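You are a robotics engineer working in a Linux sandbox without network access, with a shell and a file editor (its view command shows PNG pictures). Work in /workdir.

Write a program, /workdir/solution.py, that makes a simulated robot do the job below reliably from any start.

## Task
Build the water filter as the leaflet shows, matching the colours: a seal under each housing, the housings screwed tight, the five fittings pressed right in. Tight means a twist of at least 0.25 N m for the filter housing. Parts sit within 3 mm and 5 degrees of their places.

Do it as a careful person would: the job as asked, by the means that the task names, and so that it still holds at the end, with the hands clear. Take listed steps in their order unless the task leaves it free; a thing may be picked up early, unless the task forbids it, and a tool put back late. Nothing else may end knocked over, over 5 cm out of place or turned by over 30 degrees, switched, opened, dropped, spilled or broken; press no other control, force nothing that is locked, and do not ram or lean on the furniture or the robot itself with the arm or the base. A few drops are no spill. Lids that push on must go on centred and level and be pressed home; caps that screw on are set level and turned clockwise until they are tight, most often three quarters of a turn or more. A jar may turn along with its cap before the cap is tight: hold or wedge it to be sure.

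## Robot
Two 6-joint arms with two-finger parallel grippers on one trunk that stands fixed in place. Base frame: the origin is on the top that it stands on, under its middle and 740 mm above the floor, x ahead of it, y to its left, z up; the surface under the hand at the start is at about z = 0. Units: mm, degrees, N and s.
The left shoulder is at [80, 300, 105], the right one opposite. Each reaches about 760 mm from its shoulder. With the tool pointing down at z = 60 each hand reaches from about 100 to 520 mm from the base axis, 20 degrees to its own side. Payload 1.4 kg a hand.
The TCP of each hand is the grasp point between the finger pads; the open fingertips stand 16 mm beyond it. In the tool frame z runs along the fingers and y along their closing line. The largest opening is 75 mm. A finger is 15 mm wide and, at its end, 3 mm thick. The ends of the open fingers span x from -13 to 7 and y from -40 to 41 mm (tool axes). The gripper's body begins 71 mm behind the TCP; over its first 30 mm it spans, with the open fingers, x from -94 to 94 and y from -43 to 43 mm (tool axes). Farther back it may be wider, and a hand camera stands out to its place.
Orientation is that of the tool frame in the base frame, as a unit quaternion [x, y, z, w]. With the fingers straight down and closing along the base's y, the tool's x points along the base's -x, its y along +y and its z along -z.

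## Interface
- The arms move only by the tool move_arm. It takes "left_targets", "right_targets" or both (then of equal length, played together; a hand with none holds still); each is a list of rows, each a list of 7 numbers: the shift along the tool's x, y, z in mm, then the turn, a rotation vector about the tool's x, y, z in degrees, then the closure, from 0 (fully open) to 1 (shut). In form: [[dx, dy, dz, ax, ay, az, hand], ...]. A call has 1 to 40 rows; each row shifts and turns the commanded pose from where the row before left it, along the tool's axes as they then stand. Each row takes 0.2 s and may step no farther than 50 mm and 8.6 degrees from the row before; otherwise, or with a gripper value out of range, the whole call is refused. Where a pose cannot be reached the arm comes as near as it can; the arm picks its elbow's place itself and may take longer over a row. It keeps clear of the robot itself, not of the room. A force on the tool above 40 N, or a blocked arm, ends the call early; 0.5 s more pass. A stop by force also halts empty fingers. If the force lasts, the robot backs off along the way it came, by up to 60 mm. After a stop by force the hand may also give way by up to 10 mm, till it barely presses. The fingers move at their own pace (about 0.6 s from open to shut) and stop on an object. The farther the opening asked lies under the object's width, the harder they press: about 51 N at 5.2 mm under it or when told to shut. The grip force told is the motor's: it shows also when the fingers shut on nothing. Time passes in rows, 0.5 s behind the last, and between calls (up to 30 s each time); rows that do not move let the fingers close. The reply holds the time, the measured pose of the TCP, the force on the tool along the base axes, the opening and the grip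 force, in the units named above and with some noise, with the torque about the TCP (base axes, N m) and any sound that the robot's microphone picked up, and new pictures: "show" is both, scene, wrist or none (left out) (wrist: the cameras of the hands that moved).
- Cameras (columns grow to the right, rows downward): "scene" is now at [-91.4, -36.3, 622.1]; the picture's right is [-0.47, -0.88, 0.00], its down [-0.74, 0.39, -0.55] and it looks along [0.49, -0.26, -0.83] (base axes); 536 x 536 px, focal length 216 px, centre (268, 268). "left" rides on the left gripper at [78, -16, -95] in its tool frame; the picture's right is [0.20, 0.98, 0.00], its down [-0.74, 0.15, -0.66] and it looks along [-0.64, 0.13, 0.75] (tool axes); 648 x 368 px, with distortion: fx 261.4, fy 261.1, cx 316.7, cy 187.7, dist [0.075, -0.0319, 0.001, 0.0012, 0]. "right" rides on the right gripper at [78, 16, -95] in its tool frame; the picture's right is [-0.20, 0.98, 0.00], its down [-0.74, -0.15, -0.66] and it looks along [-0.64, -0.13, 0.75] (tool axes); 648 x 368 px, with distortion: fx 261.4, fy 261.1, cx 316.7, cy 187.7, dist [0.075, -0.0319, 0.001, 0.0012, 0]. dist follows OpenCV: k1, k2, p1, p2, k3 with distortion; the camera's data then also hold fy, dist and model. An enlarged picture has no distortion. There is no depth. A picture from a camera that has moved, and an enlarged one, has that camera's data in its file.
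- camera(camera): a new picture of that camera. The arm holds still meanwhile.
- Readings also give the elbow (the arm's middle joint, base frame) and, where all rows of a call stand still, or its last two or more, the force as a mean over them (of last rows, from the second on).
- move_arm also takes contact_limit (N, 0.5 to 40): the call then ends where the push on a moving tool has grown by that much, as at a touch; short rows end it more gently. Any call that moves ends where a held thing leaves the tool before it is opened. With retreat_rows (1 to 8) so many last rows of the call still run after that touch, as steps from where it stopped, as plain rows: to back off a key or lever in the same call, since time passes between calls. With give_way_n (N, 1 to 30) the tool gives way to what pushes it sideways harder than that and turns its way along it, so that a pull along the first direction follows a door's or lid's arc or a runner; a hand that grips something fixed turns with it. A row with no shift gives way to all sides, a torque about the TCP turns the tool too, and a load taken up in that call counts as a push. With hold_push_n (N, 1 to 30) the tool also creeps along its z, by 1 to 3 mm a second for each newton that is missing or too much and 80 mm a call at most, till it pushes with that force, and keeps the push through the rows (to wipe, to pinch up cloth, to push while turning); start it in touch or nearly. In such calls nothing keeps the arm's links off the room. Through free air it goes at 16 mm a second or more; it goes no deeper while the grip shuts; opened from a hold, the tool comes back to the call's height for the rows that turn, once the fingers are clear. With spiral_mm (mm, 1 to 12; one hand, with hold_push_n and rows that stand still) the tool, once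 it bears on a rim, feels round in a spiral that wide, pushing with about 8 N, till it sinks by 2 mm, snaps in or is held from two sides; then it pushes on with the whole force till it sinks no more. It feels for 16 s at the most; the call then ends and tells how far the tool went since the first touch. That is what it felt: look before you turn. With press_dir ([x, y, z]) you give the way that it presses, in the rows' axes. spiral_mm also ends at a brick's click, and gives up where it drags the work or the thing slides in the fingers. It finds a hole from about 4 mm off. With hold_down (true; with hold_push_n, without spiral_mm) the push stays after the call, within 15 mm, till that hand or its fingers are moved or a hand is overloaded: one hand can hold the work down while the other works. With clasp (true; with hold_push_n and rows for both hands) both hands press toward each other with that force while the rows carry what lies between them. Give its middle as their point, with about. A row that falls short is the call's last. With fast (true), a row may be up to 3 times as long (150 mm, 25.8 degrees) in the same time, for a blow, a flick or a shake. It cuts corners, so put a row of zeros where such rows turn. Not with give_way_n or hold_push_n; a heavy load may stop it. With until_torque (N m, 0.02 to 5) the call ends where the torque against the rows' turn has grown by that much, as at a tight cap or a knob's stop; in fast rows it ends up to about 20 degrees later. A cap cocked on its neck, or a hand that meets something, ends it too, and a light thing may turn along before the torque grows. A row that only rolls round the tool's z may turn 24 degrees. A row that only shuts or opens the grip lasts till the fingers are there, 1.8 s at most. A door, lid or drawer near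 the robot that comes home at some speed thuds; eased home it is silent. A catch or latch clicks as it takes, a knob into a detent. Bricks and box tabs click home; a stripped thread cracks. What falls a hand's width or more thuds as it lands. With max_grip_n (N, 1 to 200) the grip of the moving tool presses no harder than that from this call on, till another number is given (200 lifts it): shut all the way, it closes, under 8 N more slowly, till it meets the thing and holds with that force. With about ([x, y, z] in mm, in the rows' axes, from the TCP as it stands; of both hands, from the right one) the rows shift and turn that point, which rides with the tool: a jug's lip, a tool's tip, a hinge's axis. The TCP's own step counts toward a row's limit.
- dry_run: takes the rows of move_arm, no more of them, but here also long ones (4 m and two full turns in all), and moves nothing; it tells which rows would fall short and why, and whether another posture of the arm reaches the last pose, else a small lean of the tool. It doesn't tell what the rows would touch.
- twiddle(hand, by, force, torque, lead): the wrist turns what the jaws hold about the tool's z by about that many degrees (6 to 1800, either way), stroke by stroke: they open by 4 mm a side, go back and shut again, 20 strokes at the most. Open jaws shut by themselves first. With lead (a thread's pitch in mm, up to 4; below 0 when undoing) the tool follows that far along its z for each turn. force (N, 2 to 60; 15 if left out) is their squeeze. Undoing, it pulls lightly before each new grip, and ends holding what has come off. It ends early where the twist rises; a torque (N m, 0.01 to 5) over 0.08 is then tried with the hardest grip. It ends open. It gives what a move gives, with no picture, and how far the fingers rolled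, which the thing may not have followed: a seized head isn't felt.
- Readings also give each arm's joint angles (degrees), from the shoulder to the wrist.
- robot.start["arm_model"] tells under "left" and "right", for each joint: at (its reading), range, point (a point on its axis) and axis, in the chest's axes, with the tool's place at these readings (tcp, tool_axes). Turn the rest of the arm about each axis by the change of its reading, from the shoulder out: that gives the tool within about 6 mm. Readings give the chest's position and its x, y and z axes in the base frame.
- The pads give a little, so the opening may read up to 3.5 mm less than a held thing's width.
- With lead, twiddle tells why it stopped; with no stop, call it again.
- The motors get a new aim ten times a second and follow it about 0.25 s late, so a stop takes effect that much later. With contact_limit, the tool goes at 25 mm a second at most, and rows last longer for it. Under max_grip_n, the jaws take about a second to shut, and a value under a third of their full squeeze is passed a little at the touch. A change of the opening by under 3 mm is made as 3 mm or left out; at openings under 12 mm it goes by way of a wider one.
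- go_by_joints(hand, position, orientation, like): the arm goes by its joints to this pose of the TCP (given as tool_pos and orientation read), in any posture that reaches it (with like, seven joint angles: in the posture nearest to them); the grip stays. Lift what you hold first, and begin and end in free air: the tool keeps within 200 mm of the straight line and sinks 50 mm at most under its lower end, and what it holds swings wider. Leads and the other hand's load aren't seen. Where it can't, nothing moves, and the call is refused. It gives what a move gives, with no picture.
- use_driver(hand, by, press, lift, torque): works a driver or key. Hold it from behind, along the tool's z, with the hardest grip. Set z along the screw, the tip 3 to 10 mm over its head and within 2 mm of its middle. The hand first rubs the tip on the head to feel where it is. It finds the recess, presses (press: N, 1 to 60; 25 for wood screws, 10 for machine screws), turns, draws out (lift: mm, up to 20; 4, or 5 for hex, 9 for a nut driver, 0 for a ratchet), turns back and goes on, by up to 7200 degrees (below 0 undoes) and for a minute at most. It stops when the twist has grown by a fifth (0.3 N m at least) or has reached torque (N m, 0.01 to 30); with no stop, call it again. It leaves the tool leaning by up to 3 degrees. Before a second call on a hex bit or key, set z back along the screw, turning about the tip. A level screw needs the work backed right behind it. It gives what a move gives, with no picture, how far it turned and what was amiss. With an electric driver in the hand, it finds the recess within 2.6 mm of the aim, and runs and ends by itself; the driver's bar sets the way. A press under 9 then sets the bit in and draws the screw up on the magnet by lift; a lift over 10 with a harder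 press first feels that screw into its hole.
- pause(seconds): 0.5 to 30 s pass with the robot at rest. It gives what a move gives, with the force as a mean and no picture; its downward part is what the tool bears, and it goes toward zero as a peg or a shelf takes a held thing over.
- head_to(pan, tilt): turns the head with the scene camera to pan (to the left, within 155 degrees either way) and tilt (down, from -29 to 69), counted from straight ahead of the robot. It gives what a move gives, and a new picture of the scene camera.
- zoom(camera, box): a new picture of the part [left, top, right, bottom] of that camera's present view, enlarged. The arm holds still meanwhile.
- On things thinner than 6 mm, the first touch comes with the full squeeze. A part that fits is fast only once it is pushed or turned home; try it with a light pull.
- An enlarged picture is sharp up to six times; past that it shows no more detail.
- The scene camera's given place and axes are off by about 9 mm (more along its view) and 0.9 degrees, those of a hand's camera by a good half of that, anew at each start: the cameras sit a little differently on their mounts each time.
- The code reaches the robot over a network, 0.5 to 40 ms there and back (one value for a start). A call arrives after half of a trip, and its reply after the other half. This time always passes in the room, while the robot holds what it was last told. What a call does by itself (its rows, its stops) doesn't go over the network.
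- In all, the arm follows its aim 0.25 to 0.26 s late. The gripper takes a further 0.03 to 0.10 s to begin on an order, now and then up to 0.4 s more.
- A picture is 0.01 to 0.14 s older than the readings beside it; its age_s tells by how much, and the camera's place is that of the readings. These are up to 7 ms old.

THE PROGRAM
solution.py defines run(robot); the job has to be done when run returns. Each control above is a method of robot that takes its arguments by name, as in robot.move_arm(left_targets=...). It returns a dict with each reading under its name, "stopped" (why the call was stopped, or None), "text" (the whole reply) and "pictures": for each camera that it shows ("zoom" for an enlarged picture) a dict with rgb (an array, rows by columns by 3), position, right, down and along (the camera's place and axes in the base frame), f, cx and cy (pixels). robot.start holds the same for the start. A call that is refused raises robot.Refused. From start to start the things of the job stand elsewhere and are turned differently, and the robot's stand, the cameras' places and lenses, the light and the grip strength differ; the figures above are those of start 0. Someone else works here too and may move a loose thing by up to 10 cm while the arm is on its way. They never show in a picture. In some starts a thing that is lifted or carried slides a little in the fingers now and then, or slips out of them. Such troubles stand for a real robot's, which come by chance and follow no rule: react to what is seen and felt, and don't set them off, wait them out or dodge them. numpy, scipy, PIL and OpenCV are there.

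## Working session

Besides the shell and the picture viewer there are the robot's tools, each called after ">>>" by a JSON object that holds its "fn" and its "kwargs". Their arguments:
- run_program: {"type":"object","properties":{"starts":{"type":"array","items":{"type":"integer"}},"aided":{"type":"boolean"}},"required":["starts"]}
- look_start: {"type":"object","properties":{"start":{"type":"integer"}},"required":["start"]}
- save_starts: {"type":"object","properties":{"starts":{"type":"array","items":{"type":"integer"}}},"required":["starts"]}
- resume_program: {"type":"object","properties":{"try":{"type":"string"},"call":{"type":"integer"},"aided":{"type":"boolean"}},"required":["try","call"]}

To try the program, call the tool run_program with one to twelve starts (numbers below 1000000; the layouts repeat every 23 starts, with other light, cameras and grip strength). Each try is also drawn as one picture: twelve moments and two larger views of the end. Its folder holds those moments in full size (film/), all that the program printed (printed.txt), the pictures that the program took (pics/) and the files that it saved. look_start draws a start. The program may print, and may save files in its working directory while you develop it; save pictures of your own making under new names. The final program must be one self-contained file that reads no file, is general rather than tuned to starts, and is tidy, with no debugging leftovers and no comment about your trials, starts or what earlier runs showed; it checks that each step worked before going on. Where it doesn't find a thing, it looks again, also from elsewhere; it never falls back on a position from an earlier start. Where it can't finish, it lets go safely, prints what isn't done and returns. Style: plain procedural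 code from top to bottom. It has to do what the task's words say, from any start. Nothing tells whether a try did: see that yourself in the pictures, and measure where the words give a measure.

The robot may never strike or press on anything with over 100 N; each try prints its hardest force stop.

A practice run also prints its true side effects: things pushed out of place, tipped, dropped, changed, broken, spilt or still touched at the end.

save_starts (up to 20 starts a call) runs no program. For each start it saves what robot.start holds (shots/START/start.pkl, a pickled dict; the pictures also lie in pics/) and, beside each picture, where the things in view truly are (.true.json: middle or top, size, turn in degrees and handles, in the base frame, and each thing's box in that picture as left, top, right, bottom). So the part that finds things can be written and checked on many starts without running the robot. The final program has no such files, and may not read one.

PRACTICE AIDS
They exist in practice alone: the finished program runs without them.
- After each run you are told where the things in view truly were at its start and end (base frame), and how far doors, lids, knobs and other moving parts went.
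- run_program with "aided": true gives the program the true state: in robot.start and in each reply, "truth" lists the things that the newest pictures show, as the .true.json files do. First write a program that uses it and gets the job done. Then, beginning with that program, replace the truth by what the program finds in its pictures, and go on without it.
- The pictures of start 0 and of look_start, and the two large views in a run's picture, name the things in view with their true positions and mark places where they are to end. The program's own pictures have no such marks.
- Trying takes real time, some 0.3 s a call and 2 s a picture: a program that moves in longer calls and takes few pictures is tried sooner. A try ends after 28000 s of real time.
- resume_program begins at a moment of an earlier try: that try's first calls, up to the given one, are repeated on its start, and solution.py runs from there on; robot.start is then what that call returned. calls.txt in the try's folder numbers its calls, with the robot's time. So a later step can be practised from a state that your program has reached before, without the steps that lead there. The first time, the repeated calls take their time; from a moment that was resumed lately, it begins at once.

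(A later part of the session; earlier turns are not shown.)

```bash
cd /workdir && cat src/g_survey.py src/h_calibrate.py src/i_grasps.py
```

```text
# ---------------------------------------------------------------- surveying the table

WANTED = {'rack': 1, 'board': 1, 'seal': 3, 'yellow': 1, 'orange': 1, 'housing': 3, 'black': 1,
          'knob': 1, 'bung': 1, 'elbow': 1, 'gauge': 1, 'spout': 1}
SURE = .52
DECK_FACES = block((-135, -68, 0), (135, 68, DECK - 1), 'white')[0]


def things_of(*kinds):
    return [thing for thing in now.things if thing.kind in kinds]


def missing():
    return [kind for kind, count in WANTED.items() if len(things_of(kind)) < count]


def middle(thing):
    return apply(thing.pose, SHAPES[thing.kind]['centre'])


def account_for(p, kind, T):
    """Enters a thing into a picture, as something that is explained and that hides what lies behind it."""
    faces = apply(inv(p['pose']) @ T, SHAPES[kind]['faces'])
    p['screens'].append(screen(p, faces))
    if kind == 'base':
        p['screens'].append(screen(p, apply(inv(p['pose']) @ T, DECK_FACES)))
    if kind not in ('rack', 'board'):
        for uv in pixel(p, faces[faces[..., 2].min(1) > 15]):
            cv2.fillConvexPoly(p['known'], np.round(uv).astype(np.int32), 1)


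def mask_robot(p, hands, margin):
    """Marks the robot's black and white parts as explained, and gives its whole shadow."""
    shadow = np.zeros_like(p['known'])
    for hand in hands:
        centres, radii = body_balls(hand, now.arms[hand].q, hand_balls(hand, 75))
        cover(p, centres, radii + margin, shadow)
    cover_solids(p, FIXTURES, margin, shadow)
    p['known'] |= shadow * np.isin(p['label'], (COLOURS.index('black'), COLOURS.index('white')))
    return shadow


def plausible(kind, T, but=None):
    """Whether a thing can lie like this: in the room, on something and inside nothing."""
    dots, centre = apply(T, SHAPES[kind]['dots']), apply(T, SHAPES[kind]['centre'])
    others = [thing for thing in now.things if thing is not but and thing.pose is not None]
    solids = FIXTURES + solids_of('base', now.base) + [solid for it in others for solid in solids_of(it.kind, it.pose)]
    gap = np.min([distance(solid, np.r_[[centre], dots]) for solid in solids], 0)
    i, j = np.clip((centre - CELLS[0, 0])[:2] // CELL, 0, np.array(CELLS.shape[:2]) - 1).astype(int)
    return (centre[0] > 0 and centre[1] > now.wall and all(field[i, j] > 0 for _, _, field in now.fields[:1])
            and gap[0] > 0 and min(dots[:, 2].min(), gap.min()) < 6
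            and all(size(centre - middle(it)) > 45 for it in others if it.kind == kind))


def candidates(kind, p, near, within):
    """Likely poses of a thing with their scores, for one height of what it lies on after the other."""
    if kind == 'spout':
        yield [settle(kind, rack.pose @ shift(*RACK_HOLES[0][:2], 8.5) @ turn(2, yaw * DEG) @ turn(0, 3 * DEG), p,
                      [6, 4, 2.5, 1.5], (1.5, 1.5, 1, 2, 2, 8)) for rack in things_of('rack') for yaw in range(0, 360, 15)]
    for floor in {'seal': (16, 0, DECK), 'rack': (0,), 'board': (0,)}.get(kind, (0, 27)):
        found = detect(kind, p, near, within, floor, 5 + 5 * WANTED[kind], 1 if floor < 20 else 5)
        yield found + [settle(kind, T @ turn(2, np.pi), p, [5, 3, 2]) for _, T in found[:kind == 'rack']]


def find_things(p, near, within):
    """Adds the missing things that the picture shows, and notes where it shows something like them."""
    for kind in missing():
        for fits in candidates(kind, p, near, within):
            for score, T in sorted(fits, key=lambda fit: -fit[0]):
                if kind in missing() and score > .3 and plausible(kind, T):
                    print('  found', kind, f'{score:.2f}', apply(T, SHAPES[kind]['centre']), T[:3, 2]) if score > SURE else 0  #dbg
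                    if score > SURE:
                        now.things.append(SimpleNamespace(kind=kind, pose=T, seat=None, trouble=dict.fromkeys(SIDE, 0)))
                        account_for(p, kind, T)
                    else:
                        now.hints.append((kind, apply(T, SHAPES[kind]['centre']), 25))
            if kind not in missing():
                break


def disc(radius):
    return cv2.getStructuringElement(cv2.MORPH_ELLIPSE, (2 * radius + 1, 2 * radius + 1))


def map_room(p):
    """Maps the wall on the right, the leaflets and the low clutter, and notes what the robot hides."""
    def seen_at(mask, z):
        uv = pixel(p, apply(inv(p['pose']), CELLS + [0, 0, z]))
        return labels(dict(mask=mask.astype(np.uint8)), uv, 'mask')

    def field(cells):
        return cv2.distanceTransform(1 - cells.astype(np.uint8), cv2.DIST_L2, 5).clip(0, 999) * CELL

    explained = p['shadow']
    cover_solids(p, solids_of('base', now.base) + [s for t in now.things for s in solids_of(t.kind, t.pose)], 9, explained)
    table = np.isin(p['label'], (COLOURS.index('table'), COLOURS.index('clear')))
    white = cv2.morphologyEx(seen_at((p['label'] == COLOURS.index('white')) > explained, 0), cv2.MORPH_OPEN, disc(1))
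    _, groups, stats, _ = cv2.connectedComponentsWithStats(cv2.morphologyEx(white, cv2.MORPH_CLOSE, disc(2)))
    tall = (groups > 0) & (stats[groups, 4] * CELL ** 2 > 3e4) & (CELLS[..., 0] > 150)
    free = cv2.morphologyEx(seen_at(table, 0), cv2.MORPH_OPEN, disc(2))
    _, groups, stats, _ = cv2.connectedComponentsWithStats(free)
    rows = ((groups > 0) & (stats[groups, 4] * CELL ** 2 > 1e4))[(CELLS[:, 0, 0] > 150) & (CELLS[:, 0, 0] < 650)]
    now.wall = np.quantile(CELLS[0, rows.argmax(1), 1], .25)
    sheets = cv2.morphologyEx(np.uint8(tall & (CELLS[..., 1] > now.wall + 40)), cv2.MORPH_CLOSE, disc(10))
    count, groups = cv2.connectedComponents(sheets)
    tall = CELLS[..., 0] > 740
    for i, j in (np.nonzero(groups == k) for k in range(1, count)):
        foot = j[i < i.min() + 12]
        tall[i.min():, foot.min():foot.max() + 1] = True
    other = ~table > explained
    low = seen_at(other, 0) & (field(tall | sheets) > 12) & (CELLS[..., 1] > now.wall + 20) & (CELLS[..., 0] > 100)
    low = cv2.morphologyEx(np.uint8(low), cv2.MORPH_OPEN, disc(1))
    other = cv2.morphologyEx(np.uint8(~table), cv2.MORPH_CLOSE, disc(int(p['f'] / 90)))
    now.fields = [(450, .6, field(tall))]
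    for top in (25, 50, 85):
        now.fields.append((top, 0, field(low)))
        low = low & seen_at(other, top) & seen_at(other, top - 12)
    now.unseen = seen_at(explained, 10)


def mosaic():
    """The table as the scene camera sees it, put together from pictures enlarged four times."""
    raw = order('camera', camera='scene')['pictures']['scene']
    whole, side = picture(raw), len(raw['rgb'])
    corners = [(20, 330, 0), (20, -680, 0), (680, 420, 0), (680, -680, 0), (560, 0, 130), (300, 420, 0)]
    uv = pixel(whole, apply(inv(whole['pose']), corners))
    counts = np.minimum(np.ceil(np.ptp(uv, axis=0) / (side // 4) - .15), 4).astype(int)
    left, top = np.clip((uv.min(0) + uv.max(0) - counts * (side // 4)) / 2, 0, side - counts * (side // 4)).astype(int).tolist()
    rgb = np.zeros((counts[1] * side, counts[0] * side, 3), np.uint8)
    for i, j in np.ndindex(*counts):
        u, v = left + i * (side // 4), top + j * (side // 4)
        tile = order('zoom', camera='scene', box=[u, v, u + side // 4, v + side // 4])['pictures']['zoom']['rgb']
        gain = raw['rgb'][v:v + side // 4, u:u + side // 4].mean((0, 1)) / tile.mean((0, 1))
        rgb[j * side:(j + 1) * side, i * side:(i + 1) * side] = np.clip(cv2.resize(tile, (side, side)) * gain, 0, 255)
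    return picture(dict(raw, rgb=rgb, f=raw['f'] * 4, cx=(raw['cx'] - left) * 4, cy=(raw['cy'] - top) * 4))


def survey():
    """Raises the arms out of the view, finds the base and the things round it and maps the room."""
    for hand in SIDE:
        resync(hand)
        drive(hand, [PARK])
    for pan, tilt in ((-15, 56), (-30, 50), (0, 62)):
        order('head_to', pan=pan, tilt=tilt)
        scene = mosaic()
        found = detect('base', scene, np.array([280, -150]), 500, loose=6)
        if found and found[0][0] > SURE:
            now.base = levelled(found[0][1])
            scene['pose'] = now.base @ inv(found[0][1]) @ scene['pose']
            scene['shadow'] = mask_robot(scene, SIDE, 3)
            account_for(scene, 'base', now.base)
            find_things(scene, now.base[:3, 3], 520)
            map_room(scene)
            now.scene = scene
            return
    require(False, 'the filter base is not to be seen')


# ---------------------------------------------------------------- finding out where the hands truly are

def sight_base(p, unsure):
    """The base's pose in a hand picture, in the camera's frame, with its score and information."""
    m, view = SHAPES['base'], inv(p['pose'])
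    spread = np.array([3, 3, 3, .6, .6, .6]) * unsure
    T, score, info = track(m, view @ now.base, p, [8, 5, 3, 2, 1.2], belief(now.base, m['centre'], spread))
    if score < .55:
        for _, S in detect('base', p, apply(now.base, m['anchor']), 130, loose=8)[:1]:
            again = track(m, view @ S, p, [5, 3, 2, 1.2], belief(S, m['centre'], spread * [9, 9, 1, 1, 1, 9]))
            T, score, info = max((T, score, info), again, key=lambda fit: fit[1])
    now.notes.append(('fit', len(now.log), 'base', T, score))  #dbg
    return T, score, info


def fit_arms(sightings, first):
    """Fits the models of both arms and the base's place to all sightings of the base."""
    spread = np.r_[MODEL_SPREAD, MODEL_SPREAD, 12, 12, .5, .001, .001, 1.2 * DEG]

    def misses(x):
        v, out = x * spread, [x]
        for k, hand in enumerate(SIDE):
            if sightings[hand]:
                read, way, seen, weight = (np.array(column) for column in zip(*sightings[hand]))
                model = MODEL + v[..., None, 24 * k:24 * k + 24]
                camera = forward(hand, read + misreading(hand, read, way, model)) @ now.arms[hand].told_eye @ twist(model[..., 18:])
                miss = untwist(inv(camera @ seen) @ first @ twist(v[..., None, 48:]))
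                out.append((weight @ miss[..., None]).reshape(x.shape[:-1] + (-1,)))
        return np.concatenate(out, -1)

    fit = least_squares(misses, np.zeros(54), lambda x: (misses(x + 1e-4 * np.eye(54)) - misses(x)).T / 1e-4,
                        loss='soft_l1', f_scale=2, max_nfev=25)
    v = fit.x * spread
    now.base = levelled(first @ twist(v[48:]))
    for k, (hand, arm) in enumerate(now.arms.items()):
        arm.model = MODEL + v[24 * k:24 * k + 24]
        arm.eye = arm.told_eye @ twist(arm.model[18:])
        arm.q = arm.read + misreading(hand, arm.read, arm.went, arm.model)
        arm.tool = forward(hand, arm.q)
    now.notes.append(('arms', fit.cost, v, fit.fun[54:]))  #dbg


def calibrate():
    """Looks at the base from many postures of each arm; what the scene camera placed follows the base's correction."""
    sightings, first = {hand: [] for hand in SIDE}, now.base
    for hand, arm in now.arms.items():
        for far in (270, 380, 520):
            choice = viewpoints(hand, apply(now.base, (0, 0, 40)), far - 110, far, 50 * DEG, 60)
            if len(choice) > 40:
                break
        visited = [np.median(choice, 0)] if len(choice) else []
        while len(visited) <= min(12, len(choice)) and len(sightings[hand]) < 8:
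            apart = np.min([size((choice - q) * [3, 1.5, 1.5, 1, 1, .7]) for q in visited], 0)
            visited.append(choice[apart.argmin() if len(visited) == 1 else (apart - .25 * size(choice - arm.q)).argmax()])
            if attempt(travel, hand, visited[-1]):
                T, score, info = sight_base(look(hand), 6 if len(sightings[hand]) < 3 else 2)
                if score > .5:
                    doubt = 2 * np.linalg.inv(info + 1e-6 * np.eye(6)) + np.diag([.5] * 3 + [.1 * DEG] * 3) ** 2
                    sightings[hand].append((arm.read, arm.went, T, np.linalg.cholesky(np.linalg.inv(doubt)).T))
                    fit_arms(sightings, first)
        arm.usable = len(sightings[hand]) >= 4
        print('calibrated', hand, len(now.log), len(sightings[hand]), len(visited) - 1, [n[1] for n in now.notes if n[0] == 'arms'][-1:])  #dbg
    correction = now.base @ inv(first)
    now.scene['pose'] = correction @ now.scene['pose']
    for thing in now.things:
        thing.pose = correction @ thing.pose
    map_room(now.scene)


# ---------------------------------------------------------------- choosing how to hold a thing

SPINS = turn(2, np.arange(24) * 15 * DEG)
LIFT = 25
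RELAY_COST = 4
TIGHTEST = np.array([-3, -2, -9])  # the least gaps that are considered at all


def own_gap(kind, tools, opening):
    balls = hand_balls('right', opening)
    centres = balls[:, :3] @ np.swapaxes(tools[..., :3, :3], -1, -2) + tools[..., None, :3, 3]
    return np.min([(distance(solid, centres) - balls[:, 3]).min(-1) for solid in SHAPES[kind]['solids']], 0)


def ways_off(kind, G, width, opening, cost):
    """A grip with each way in which the hand can come off the thing: straight back, or sideways if that is shorter."""
    found, steps = [], np.arange(20, 105, 5)[:, None]
    for way in ((0, 0, -1), (-.94, 0, -.34), (.94, 0, -.34)):
        clear = own_gap(kind, G @ shift(*(steps * way).T), width / 2) > 3
        far = steps[clear.argmax() if clear.any() else -1] + 8
        if not found or far < size(found[0].back) - 10 and own_gap(kind, G @ shift(*far * way / 2), opening) > 3:
            found.append(SimpleNamespace(tool=G, width=width, opening=opening, cost=cost + .5 * bool(found), back=far * way, odd=False))
        if size(found[0].back) < 55:
            break
    return found


def all_grasps(kind, grips):
    return np.array([grasp for G, width, opening, cost in grips if kind == 'seal' or own_gap(kind, G, min(opening + 3, 75)) > 3.5
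                     for grasp in ways_off(kind, G, width, opening, cost)])


GRASPS = {kind: all_grasps(kind, m['grips']) for kind, m in SHAPES.items() if m['grips']}


def hands():
    return [hand for hand, arm in now.arms.items() if arm.usable]


def rate(hand, tools, backs, balls, rise, solids):
    """What it costs to have the tool at these poses, to rise from there and to back off; inf where it cannot."""
    cost = np.full(len(tools), np.inf)
    ok = np.nonzero((tools[:, 2, :3] @ balls[:, :3].T + tools[:, 2, 3:] - balls[:, 3]).min(1) > .5)[0]
    if len(ok):
        ok = ok[inverse(hand, tools[ok])[1] > 3 * DEG]
    if not len(ok):
        return cost
    tools, backs = tools[ok], backs[ok]
    poses = [tools] + [tools @ shift(*backs.T * part) for part in (1, .5) if backs.any()]
    q, room = inverse(hand, np.stack(poses + [raised(tools, rise / part) for part in (1, 2) if rise > 50 * (part - 1)]))
    room, gap = room.min(0), np.full((len(ok), 3), 99.)
    for postures in q:
        left = (room > 3 * DEG) & (gap > TIGHTEST).all(1)
        if left.any():
            gap[left] = np.minimum(gap[left], clearance(hand, postures[left], balls, solids))
    view = np.arcsin(tools[:, 2, :3] @ unit(now.arms[hand].eye[:3, 3]))
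    short = np.c_[(9 - gap[:, 0]) / 4, (1 - gap[:, 0]) * 1.5, (18 - gap[:, 1]) / 5, 4 - gap[:, 1],
                  (14 * DEG - room) / (8 * DEG), (36 * DEG - view) / (10 * DEG)]
    cost[ok] = np.where((room > 3 * DEG) & (gap > TIGHTEST).all(1), (np.maximum(short, 0) ** 2).sum(1), np.inf)
    return cost


def rate_holds(hand, thing, poses, grasps, rise, spare=99):
    """The cost of holding a thing at each of the poses by each of the grasps (the last axis)."""
    cost, solids = np.full(poses.shape[:-2] + (len(grasps),), np.inf), obstacles(hand, [thing])
    openings = np.array([min(grasp.width + spare, grasp.opening) for grasp in grasps])
    for opening in np.unique(openings):
        some, balls = np.nonzero(openings == opening)[0], hand_balls(hand, opening)
        tools = poses[..., None, :, :] @ np.array([grasps[k].tool for k in some])
        backs = np.resize([grasps[k].back for k in some], tools.shape[:-2] + (3,))
        balls = balls[balls[:, 2] < -8] if thing.kind == 'seal' else balls
        cost[..., some] = rate(hand, tools.reshape(-1, 4, 4), backs.reshape(-1, 3), balls, rise, solids).reshape(tools.shape[:-2])
    return cost


def spun(kind, poses):
    """The poses, each turned about the thing's axis in all the ways that make no difference."""
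    return poses[..., None, :, :] @ (SPINS if SHAPES[kind]['round'] else SPINS[:1])


def rate_picks(hand, thing, poses, grasps):
    return rate_holds(hand, thing, spun(thing.kind, poses), grasps, LIFT) + [grasp.cost for grasp in grasps]


def rate_seats(hand, thing, seat, grasps):
    """The cost of each spin (rows) and grasp at the seat; a thing that is not round has to be turned right afterwards."""
    m, poses = SHAPES[thing.kind], raised(now.base @ seat.pose, seat.short) @ SPINS
    cost = rate_holds(hand, thing, poses, grasps, seat.rise - seat.short, 9)
    if not m['round']:
        top = m['dots'][m['dots'][:, 2] > 24]
        gap = gaps(np.swapaxes(poses[:, :3, :3] @ top.T, 1, 2) + poses[:, None, :3, 3], np.ones(len(top)), obstacles(hand, [thing]))
        angle = abs(untwist(SPINS)[:, 5])
        cost += np.where(gap.min(1) > 6, 2.5 * (angle > 0) + angle, np.inf)[:, None]
    return cost


def cheapest(cost, count):
    order = np.argsort(cost)[:count]
    return order[np.isfinite(cost[order])]


def odd_grasps(hand, thing):
    """Grasps at any angle that get a fitting out of a narrow place, found by trying and improving."""
    m, solids = SHAPES[thing.kind], obstacles(hand, [thing])
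    low, high = np.array([[-np.pi, -40 * DEG, -50 * DEG, -5, 2, 7], [np.pi, 40 * DEG, 50 * DEG, 3, 12, 16]])
    tries = RNG.uniform(low, high, (4000, 6))
    for spread in (.08, .04, .02, 0):
        yaw, roll, pitch, along, depth, spare = tries.T
        tools = shift(*apply(thing.pose, m['anchor'])) @ turn(2, yaw) @ turn(0, roll) @ turn(1, np.pi + pitch) @ shift(along, 0, -depth)
        local = inv(tools) @ thing.pose
        x, y, z = np.moveaxis(local[:, :3, :3] @ m['fine'].T + local[:, :3, 3:], 1, 0)
        inside = (x < 11) & (x > -12 - .8 * np.maximum(16 - z, 0)) & (z < 19)
        left, right = np.where(inside, y, 99).min(1) - .5, np.where(inside, y, -99).max(1) + .5
        tools, openings = tools @ shift(0, (left + right) / 2, 0), np.ceil((right - left + spare) / 3) * 3
        own = 4 + (np.maximum(15 - openings + right - left, 0) / 4) ** 2 + (depth / 7) ** 4 / 2 + (along / 3) ** 2 + (right - left) / 20
        cost = np.full(len(tries), np.inf)
        for opening in np.unique(openings[openings > 0]):
            some = openings == opening
            cost[some] = rate(hand, tools[some], np.resize([0, 0, -40], (some.sum(), 3)), hand_balls(hand, opening), LIFT, solids)
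        best = cheapest(cost + own, 10)
        if not len(best):
            return []
        tries = np.r_[tries[best], np.clip(tries[best].repeat(45, 0) + RNG.normal(0, spread, (45 * len(best), 6)) * (high - low), low - [9, 0, 0, 0, 0, 0], high + [9, 0, 0, 0, 0, 0])]
    return [SimpleNamespace(tool=inv(thing.pose) @ tools[k], width=right[k] - left[k], opening=openings[k], cost=own[k],
                            back=np.array([0, 0, -40]), odd=True) for k in best[:4]]


def free_places(thing, count):
    """Poses in which a thing can lie on the table with room all round."""
    m = SHAPES[thing.kind]
    rests = np.array(m['rests'][:{'housing': 3, 'elbow': 2, 'spout': 2}.get(thing.kind, 1 + (thing.kind in NECKS))])
    poses = turn(2, RNG.uniform(0, 2 * np.pi, 12 * count)) @ rests[RNG.integers(len(rests), size=12 * count)]
    poses[:, :2, 3] += RNG.uniform((110, -560), (560, 240), (12 * count, 2)) - poses[:, :2, :3] @ m['centre']
    dots = np.swapaxes(poses[:, :3, :3] @ m['dots'].T, 1, 2) + poses[:, None, :3, 3]
    return poses[gaps(dots, np.full(len(m['dots']), 6.), obstacles('right', [thing])).min(1) > ROOMY - 1][:count]


def plan_relay(thing, seat, options, enough):
    """Of options (hand, grasps, their costs): the best way to lay a thing down where it can be taken to its seat."""
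    grasps, best = GRASPS[thing.kind], None
    seats = {hand: rate_seats(hand, thing, seat, grasps).min(0) for hand in hands()}
    for batch in range(10):
        places = free_places(thing, 60)
        there = [rate_holds(hand, thing, spun(thing.kind, raised(places, 2)), held, LIFT, 9) + cost for hand, held, cost in options]
        ok = cheapest(np.min([cost.min((1, 2)) for cost in there], 0), 40)
        onward = np.full(len(ok), 40.) + abs(places[ok, 1, 3] - now.base[1, 3]) / 50
        for hand, at_seat in seats.items():
            some = cheapest(at_seat + [grasp.cost for grasp in grasps] + 2 * RNG.random(len(grasps)), 20)
            if len(some) and len(ok):
                cost = rate_picks(hand, thing, places[ok], grasps[some]) + at_seat[some]
                onward = np.minimum(onward, cost.min((1, 2)))
        for (hand, held, _), cost in zip(options, there):
            total = cost[ok] + onward[:, None, None] + RELAY_COST
            if total.min(initial=np.inf) < (best.cost if best else np.inf):
                k, spin, g = np.unravel_index(total.argmin(), total.shape)
                best = SimpleNamespace(cost=total.min(), thing=thing, hand=hand, grasp=held[g], place=spun(thing.kind, places[ok[k]])[spin])
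        if best and best.cost < enough + min(cost.min() for cost in seats.values()) + batch / 2:
            break
    return best


def plan_fetch(things, seat):
    """The best thing, hand and grasp for a seat, going there at once or by way of a place on the table."""
    grasps, plans, options = GRASPS[things[0].kind], [], {}
    seats = {hand: rate_seats(hand, things[0], seat, grasps).min(0) for hand in hands()}
    for k, thing in enumerate(things):
        picks = {hand: rate_picks(hand, thing, thing.pose, grasps).min(0) + thing.trouble[hand] for hand in hands()}
        cramped = thing.kind in SOCKETS and thing.kind != 'spout' and min(cost.min() for cost in picks.values()) > 9
        for hand, cost in picks.items():
            plans += [SimpleNamespace(cost=(cost + seats[hand])[g], thing=thing, hand=hand, grasp=grasps[g], place=None)
                      for g in cheapest(cost + seats[hand], 1)]
            some = np.r_[grasps[cheapest(cost + RNG.random(len(cost)), 14)], odd_grasps(hand, thing) if cramped else []]
            if len(some):
                options.setdefault(k, []).append((hand, some, rate_picks(hand, thing, thing.pose, some).min(0) + thing.trouble[hand]))
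    for k, choice in options.items():
        least = min(cost.min() for _, _, cost in choice) + RELAY_COST + 2
        if all(plan.cost > least + min(cost.min() for cost in seats.values()) for plan in plans):
            plans += filter(None, [plan_relay(things[k], seat, choice, least)])
    return min(plans, key=lambda plan: plan.cost, default=None)
```

```bash
cd /workdir && cat src/j_search.py src/k_handling.py
```

```text
# ---------------------------------------------------------------- finding things again

def sight_held(hand, p):
    """Finds the held thing in its hand's picture, where it may have slid, and gives the score of that."""
    arm = now.arms[hand]
    kind, view = arm.held.kind, inv(arm.eye)
    m = SHAPES[kind]
    prior = belief(arm.in_hand, m['centre'], (3, 3, 2, 8, 8, 8) if kind == 'seal' else (3, 1, 3, 2, 6, 2), m['round'])
    fits = [track(m, view @ arm.in_hand, p, [6, 4, 2.5, 1.5, 1], prior)]
    if fits[0][1] < .55:
        for slide in RNG.normal(0, [5, 0, 5, 0, 12 * DEG, 0], (12, 6)):
            T, score, _ = track(m, view @ twist(slide) @ arm.in_hand, p, [5, 3, 2, 1], prior)
            fits.append((T, score - .08))
    T, score = max(fits, key=lambda fit: fit[1])[:2]
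    print('  held', len(now.log), f'{score:.2f}', untwist(arm.eye @ T @ inv(arm.in_hand))[:3], f'{angle_between((arm.eye @ T)[:3, 2], arm.in_hand[:3, 2]) / DEG:.1f}')  #dbg
    now.notes.append(('fit', len(now.log), kind, T, score))  #dbg
    if score > .28:
        arm.in_hand = arm.eye @ T
    return score


def move_base(T):
    for thing in now.things:
        if thing.seat:
            thing.pose = T @ inv(now.base) @ thing.pose
    now.base = T


def observe(hand, but=None):
    """A hand picture with all that is known entered in it, but for one thing; 'base' is the base's pose as it shows it."""
    arm, p = now.arms[hand], look(hand)
    if arm.held:
        p['held'] = sight_held(hand, p)
        account_for(p, arm.held.kind, arm.tool @ arm.in_hand)
    for thing in now.things:
        if thing is not but and thing.pose is not None and size(middle(thing) - p['pose'][:3, 3]) < 450:
            account_for(p, thing.kind, thing.pose)
    T, score, info = sight_base(p, 1)
    p['base'] = p['pose'] @ T if score > .35 else now.base
    moved = untwist(inv(now.base) @ p['base'])
    if score > .5 and (size(moved[:2]) > 4 or abs(moved[5]) > 1.5 * DEG) and size(p['base'][:3, 3] - p['pose'][:3, 3]) < 330:
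        print('  BASE MOVED', len(now.log), f'{score:.2f}', moved * [1, 1, 1, 57, 57, 57])  #dbg
        move_base(levelled(p['base']))
    account_for(p, 'base', p['base'])
    p['base score'] = score  #dbg
    return p


def resight(p, thing):
    """Finds a loose thing again in a picture, where it was or near there; tells whether it did."""
    kind = thing.kind
    score, T = settle(kind, thing.pose, p, [10, 6, 4, 2.5, 1.5, 1], (20, 20, 1.5, 2, 2, 90))
    for fits in candidates(kind, p, middle(thing), 130):
        if score > SURE + .08:
            break
        score, T = max([(score, T)] + [(s - .05, S) for s, S in fits if plausible(kind, S, thing)], key=lambda fit: fit[0])
    print('  seen', len(now.log), kind, f'{score:.2f}', apply(T, SHAPES[kind]['centre']), apply(T, SHAPES[kind]['centre']) - middle(thing), T[:3, 2])  #dbg
    now.notes.append(('fit', len(now.log), kind, inv(p['pose']) @ T, score))  #dbg
    if score > .36:
        thing.pose = T
    return score > .36


def forget(thing, spot):
    now.things = [it for it in now.things if it is not thing]
    now.hints.append((thing.kind, spot, 110))


def rescan():
    """Parks the arms and goes over the table again with the scene camera."""
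    for hand in SIDE:
        park(hand)
    p = mosaic()
    p['pose'] = now.scene['pose']
    mask_robot(p, SIDE, 3)
    account_for(p, 'base', now.base)
    for thing in now.things:
        account_for(p, thing.kind, thing.pose)
    find_things(p, now.base[:3, 3], 520)


def in_sight(camera, spots, tops):
    """How well a hand's camera at this pose shows each of the spots, given the heights of what stands on the table."""
    x, y, z = apply(inv(camera), spots).T
    shown = (abs(x) < z) & (y > -.6 * z) & (y < .25 * z)
    for height in (20, 28, 45, 70, 100, 135):
        point = spots + (camera[:3, 3] - spots) * (height - spots[:, 2:]) / (camera[2, 3] - spots[:, 2:])
        i, j = np.clip((point - CELLS[0, 0])[:, :2] / CELL + .5, 0, np.array(tops.shape) - 1).astype(int).T
        shown &= tops[i, j] < height
    return shown * np.clip((480 - size(spots - camera[:3, 3])) / 240, 0, 1)


def search(views):
    """Looks for the missing things with the hands' cameras, where they are likeliest to be."""
    tops, solids = np.zeros(CELLS.shape[:2]), obstacles('right')
    for height in (4, 20, 28, 45, 70, 100, 135):
        tops[np.min([distance(solid, CELLS + [0, 0, height]) for solid in solids], 0) < 0] = height
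    x, y = CELLS[..., 0], CELLS[..., 1]
    spaced = (x % 20 == 0) & (y % 20 == 0) & (x > 20) & (y > now.wall) & (y < 300) & (now.fields[0][2] > 0) & (tops < 40)
    spots = CELLS[spaced] + (tops[spaced, None] + 8) * UP
    usual, left = (.06 + now.unseen[spaced] + (now.fields[1][2][spaced] < 9)) * (tops[spaced] == 0) + .02, np.ones(len(spots))
    for _ in range(views):
        if not missing():
            break
        hope = left * (usual + sum(np.exp(-(size(spots - spot) / radius) ** 2) * 3000 / radius ** 1.7
                                   for kind, spot, radius in now.hints if kind in missing()))
        options = [(hand, q, in_sight(forward(hand, q) @ now.arms[hand].eye, spots, tops))
                   for spot in RNG.choice(spots, 5, p=hope / hope.sum()) for hand in hands()
                   for q in viewpoints(hand, spot, 170, 340, 55 * DEG, 45)[:25]]
        if options:
            hand, q, shown = max(options, key=lambda option: option[2] @ hope)
            left *= 1 - .85 * shown
            print('  search', len(now.log), hand, missing(), (shown * hope) @ spots / (shown @ hope), f'{shown @ hope:.0f} of {hope.sum():.0f}')  #dbg
            if attempt(travel, hand, q):
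                find_things(observe(hand), forward(hand, q)[:3, 3], 420)
    now.hints = [hint for hint in now.hints if hint[0] in missing()]
    map_room(now.scene)


# ---------------------------------------------------------------- picking things up and laying them down

GRIP_FORCE = {'yellow': 30, 'black': 30, 'orange': 30, 'housing': 40}


def reach(plan):
    """Brings the open hand in front of the thing and looks at it from there; gives the tool's pose for the grip."""
    hand, thing, grasp = plan.hand, plan.thing, plan.grasp
    cost = rate_picks(hand, thing, thing.pose, [grasp])[:, 0]
    tool = spun(thing.kind, thing.pose)[cost.argmin()] @ grasp.tool
    travel(hand, inverse(hand, tool @ shift(*grasp.back))[0], grasp.opening)
    was, p = middle(thing), observe(hand, thing)
    if not resight(p, thing):
        forget(thing, was)
        require(False, f'the {thing.kind} is no longer where it was')
    tools = spun(thing.kind, thing.pose) @ grasp.tool
    change = untwist(inv(tool) @ tools)
    again = rate_picks(hand, thing, thing.pose, [grasp])[:, 0]
    again[(size(change[:, :3]) > 12) | (size(change[:, 3:]) > 20 * DEG)] = np.inf
    return tools[again.argmin()] if again.min() < 1.3 * cost.min() + 4 else None


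def pick(plan, tool):
    """Grips the thing, lifts it and checks that it came along."""
    hand, thing, grasp = plan.hand, plan.thing, plan.grasp
    arm = now.arms[hand]
    thing.trouble[hand] += 2
    pinpoint(hand, tool @ shift(*grasp.back * .8), tool, (0, 0, 0), 1.5)
    drive(hand, line(hand, tool), 8, still=2)
    print('  at', len(now.log), (inv(tool) @ arm.tool)[:3, 3], arm.force)  #dbg
    if thing.kind == 'seal':
        drive(hand, line(hand, raised(tool, -2.5)), 5, press=3.5, still=2)
        grip(hand, grasp.width)
    else:
        grip(hand, 0, GRIP_FORCE.get(thing.kind, 55))
    print('  grip', len(now.log), arm.opening, grasp.width, (inv(tool) @ arm.tool)[:3, 3], arm.force)  #dbg
    if abs(arm.opening - grasp.width) > 7:
        grip(hand, grasp.opening)
        drive(hand, line(hand, tool @ shift(*grasp.back)), 12)
        require(False, f'the fingers missed the {thing.kind}')
    in_hand = twist(untwist(inv(arm.tool) @ tool) * [1, 0, 1, 0, 1, 0]) @ inv(grasp.tool)
    arm.held, arm.in_hand, arm.grasp, arm.source, arm.width, thing.pose = thing, in_hand, grasp, thing.pose, arm.opening, None
    drive(hand, line(hand, raised(tool, LIFT)), 10)
    check_hold(hand, observe(hand))
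    thing.trouble[hand] -= 2


def check_hold(hand, p):
    """Notices a thing that has left the fingers."""
    arm = now.arms[hand]
    thing = arm.held
    if p['held'] < .28 if thing.kind == 'seal' else arm.opening < 4:
        forget(thing, arm.tool[:3, 3] * [1, 1, 0])
        arm.held = None
        require(False, f'the {thing.kind} has slipped out')


def present_grasp(hand):
    arm = now.arms[hand]
    return SimpleNamespace(**dict(vars(arm.grasp), tool=inv(arm.in_hand), width=max(arm.opening, 4.7)))


def let_go(hand):
    """Opens the fingers and backs off."""
    arm = now.arms[hand]
    thing = arm.held
    thing.pose, arm.held = arm.tool @ arm.in_hand, None
    grip(hand, min(max(arm.opening + 11, 16), 75))
    drive(hand, line(hand, arm.tool @ shift(*arm.grasp.back)), 10)
    return thing


def lay_down(hand, seat):
    """Lays the held thing where it can be gripped anew for its seat, or else where it came from."""
    arm = now.arms[hand]
    plan = plan_relay(arm.held, seat, [(hand, [present_grasp(hand)], np.zeros(1))], RELAY_COST + 2)
    place = plan.place if plan else arm.source
    print('  LAY', len(now.log), plan and f'{plan.cost:.1f}', place[:3, 3], place[:3, 2])  #dbg
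    travel(hand, inverse(hand, raised(place, LIFT) @ inv(arm.in_hand))[0])
    check_hold(hand, observe(hand))
    drive(hand, line(hand, raised(place, -2) @ inv(arm.in_hand)), 7, still=2)
    thing = let_go(hand)
    thing.pose = place
    if not resight(observe(hand, thing), thing):
        forget(thing, place[:3, 3])


def fetch(kind, seat):
    """Picks up a loose thing of this kind, the one that is easiest to bring to the seat; gives the plan for it."""
    for _ in range(5):
        for views in (0, 12):
            if not [thing for thing in things_of(kind) if not thing.seat]:
                search(views) if views else rescan()
        loose = [thing for thing in things_of(kind) if not thing.seat]
        require(loose, f'no {kind} is to be found')
        plan = plan_fetch(loose, seat)
        require(plan, f'the {kind} cannot be reached')
        print('PLAN', len(now.log), kind, f'{plan.cost:.1f}', plan.hand, middle(plan.thing), 'relay' * (plan.place is not None), 'odd' * plan.grasp.odd, inv(plan.grasp.tool)[:3, 2], inv(plan.grasp.tool)[:3, 3], plan.grasp.back)  #dbg
        tool = reach(plan)
        if tool is not None:
            pick(plan, tool)
            return plan
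    require(False, f'the {kind} does not keep still')
```

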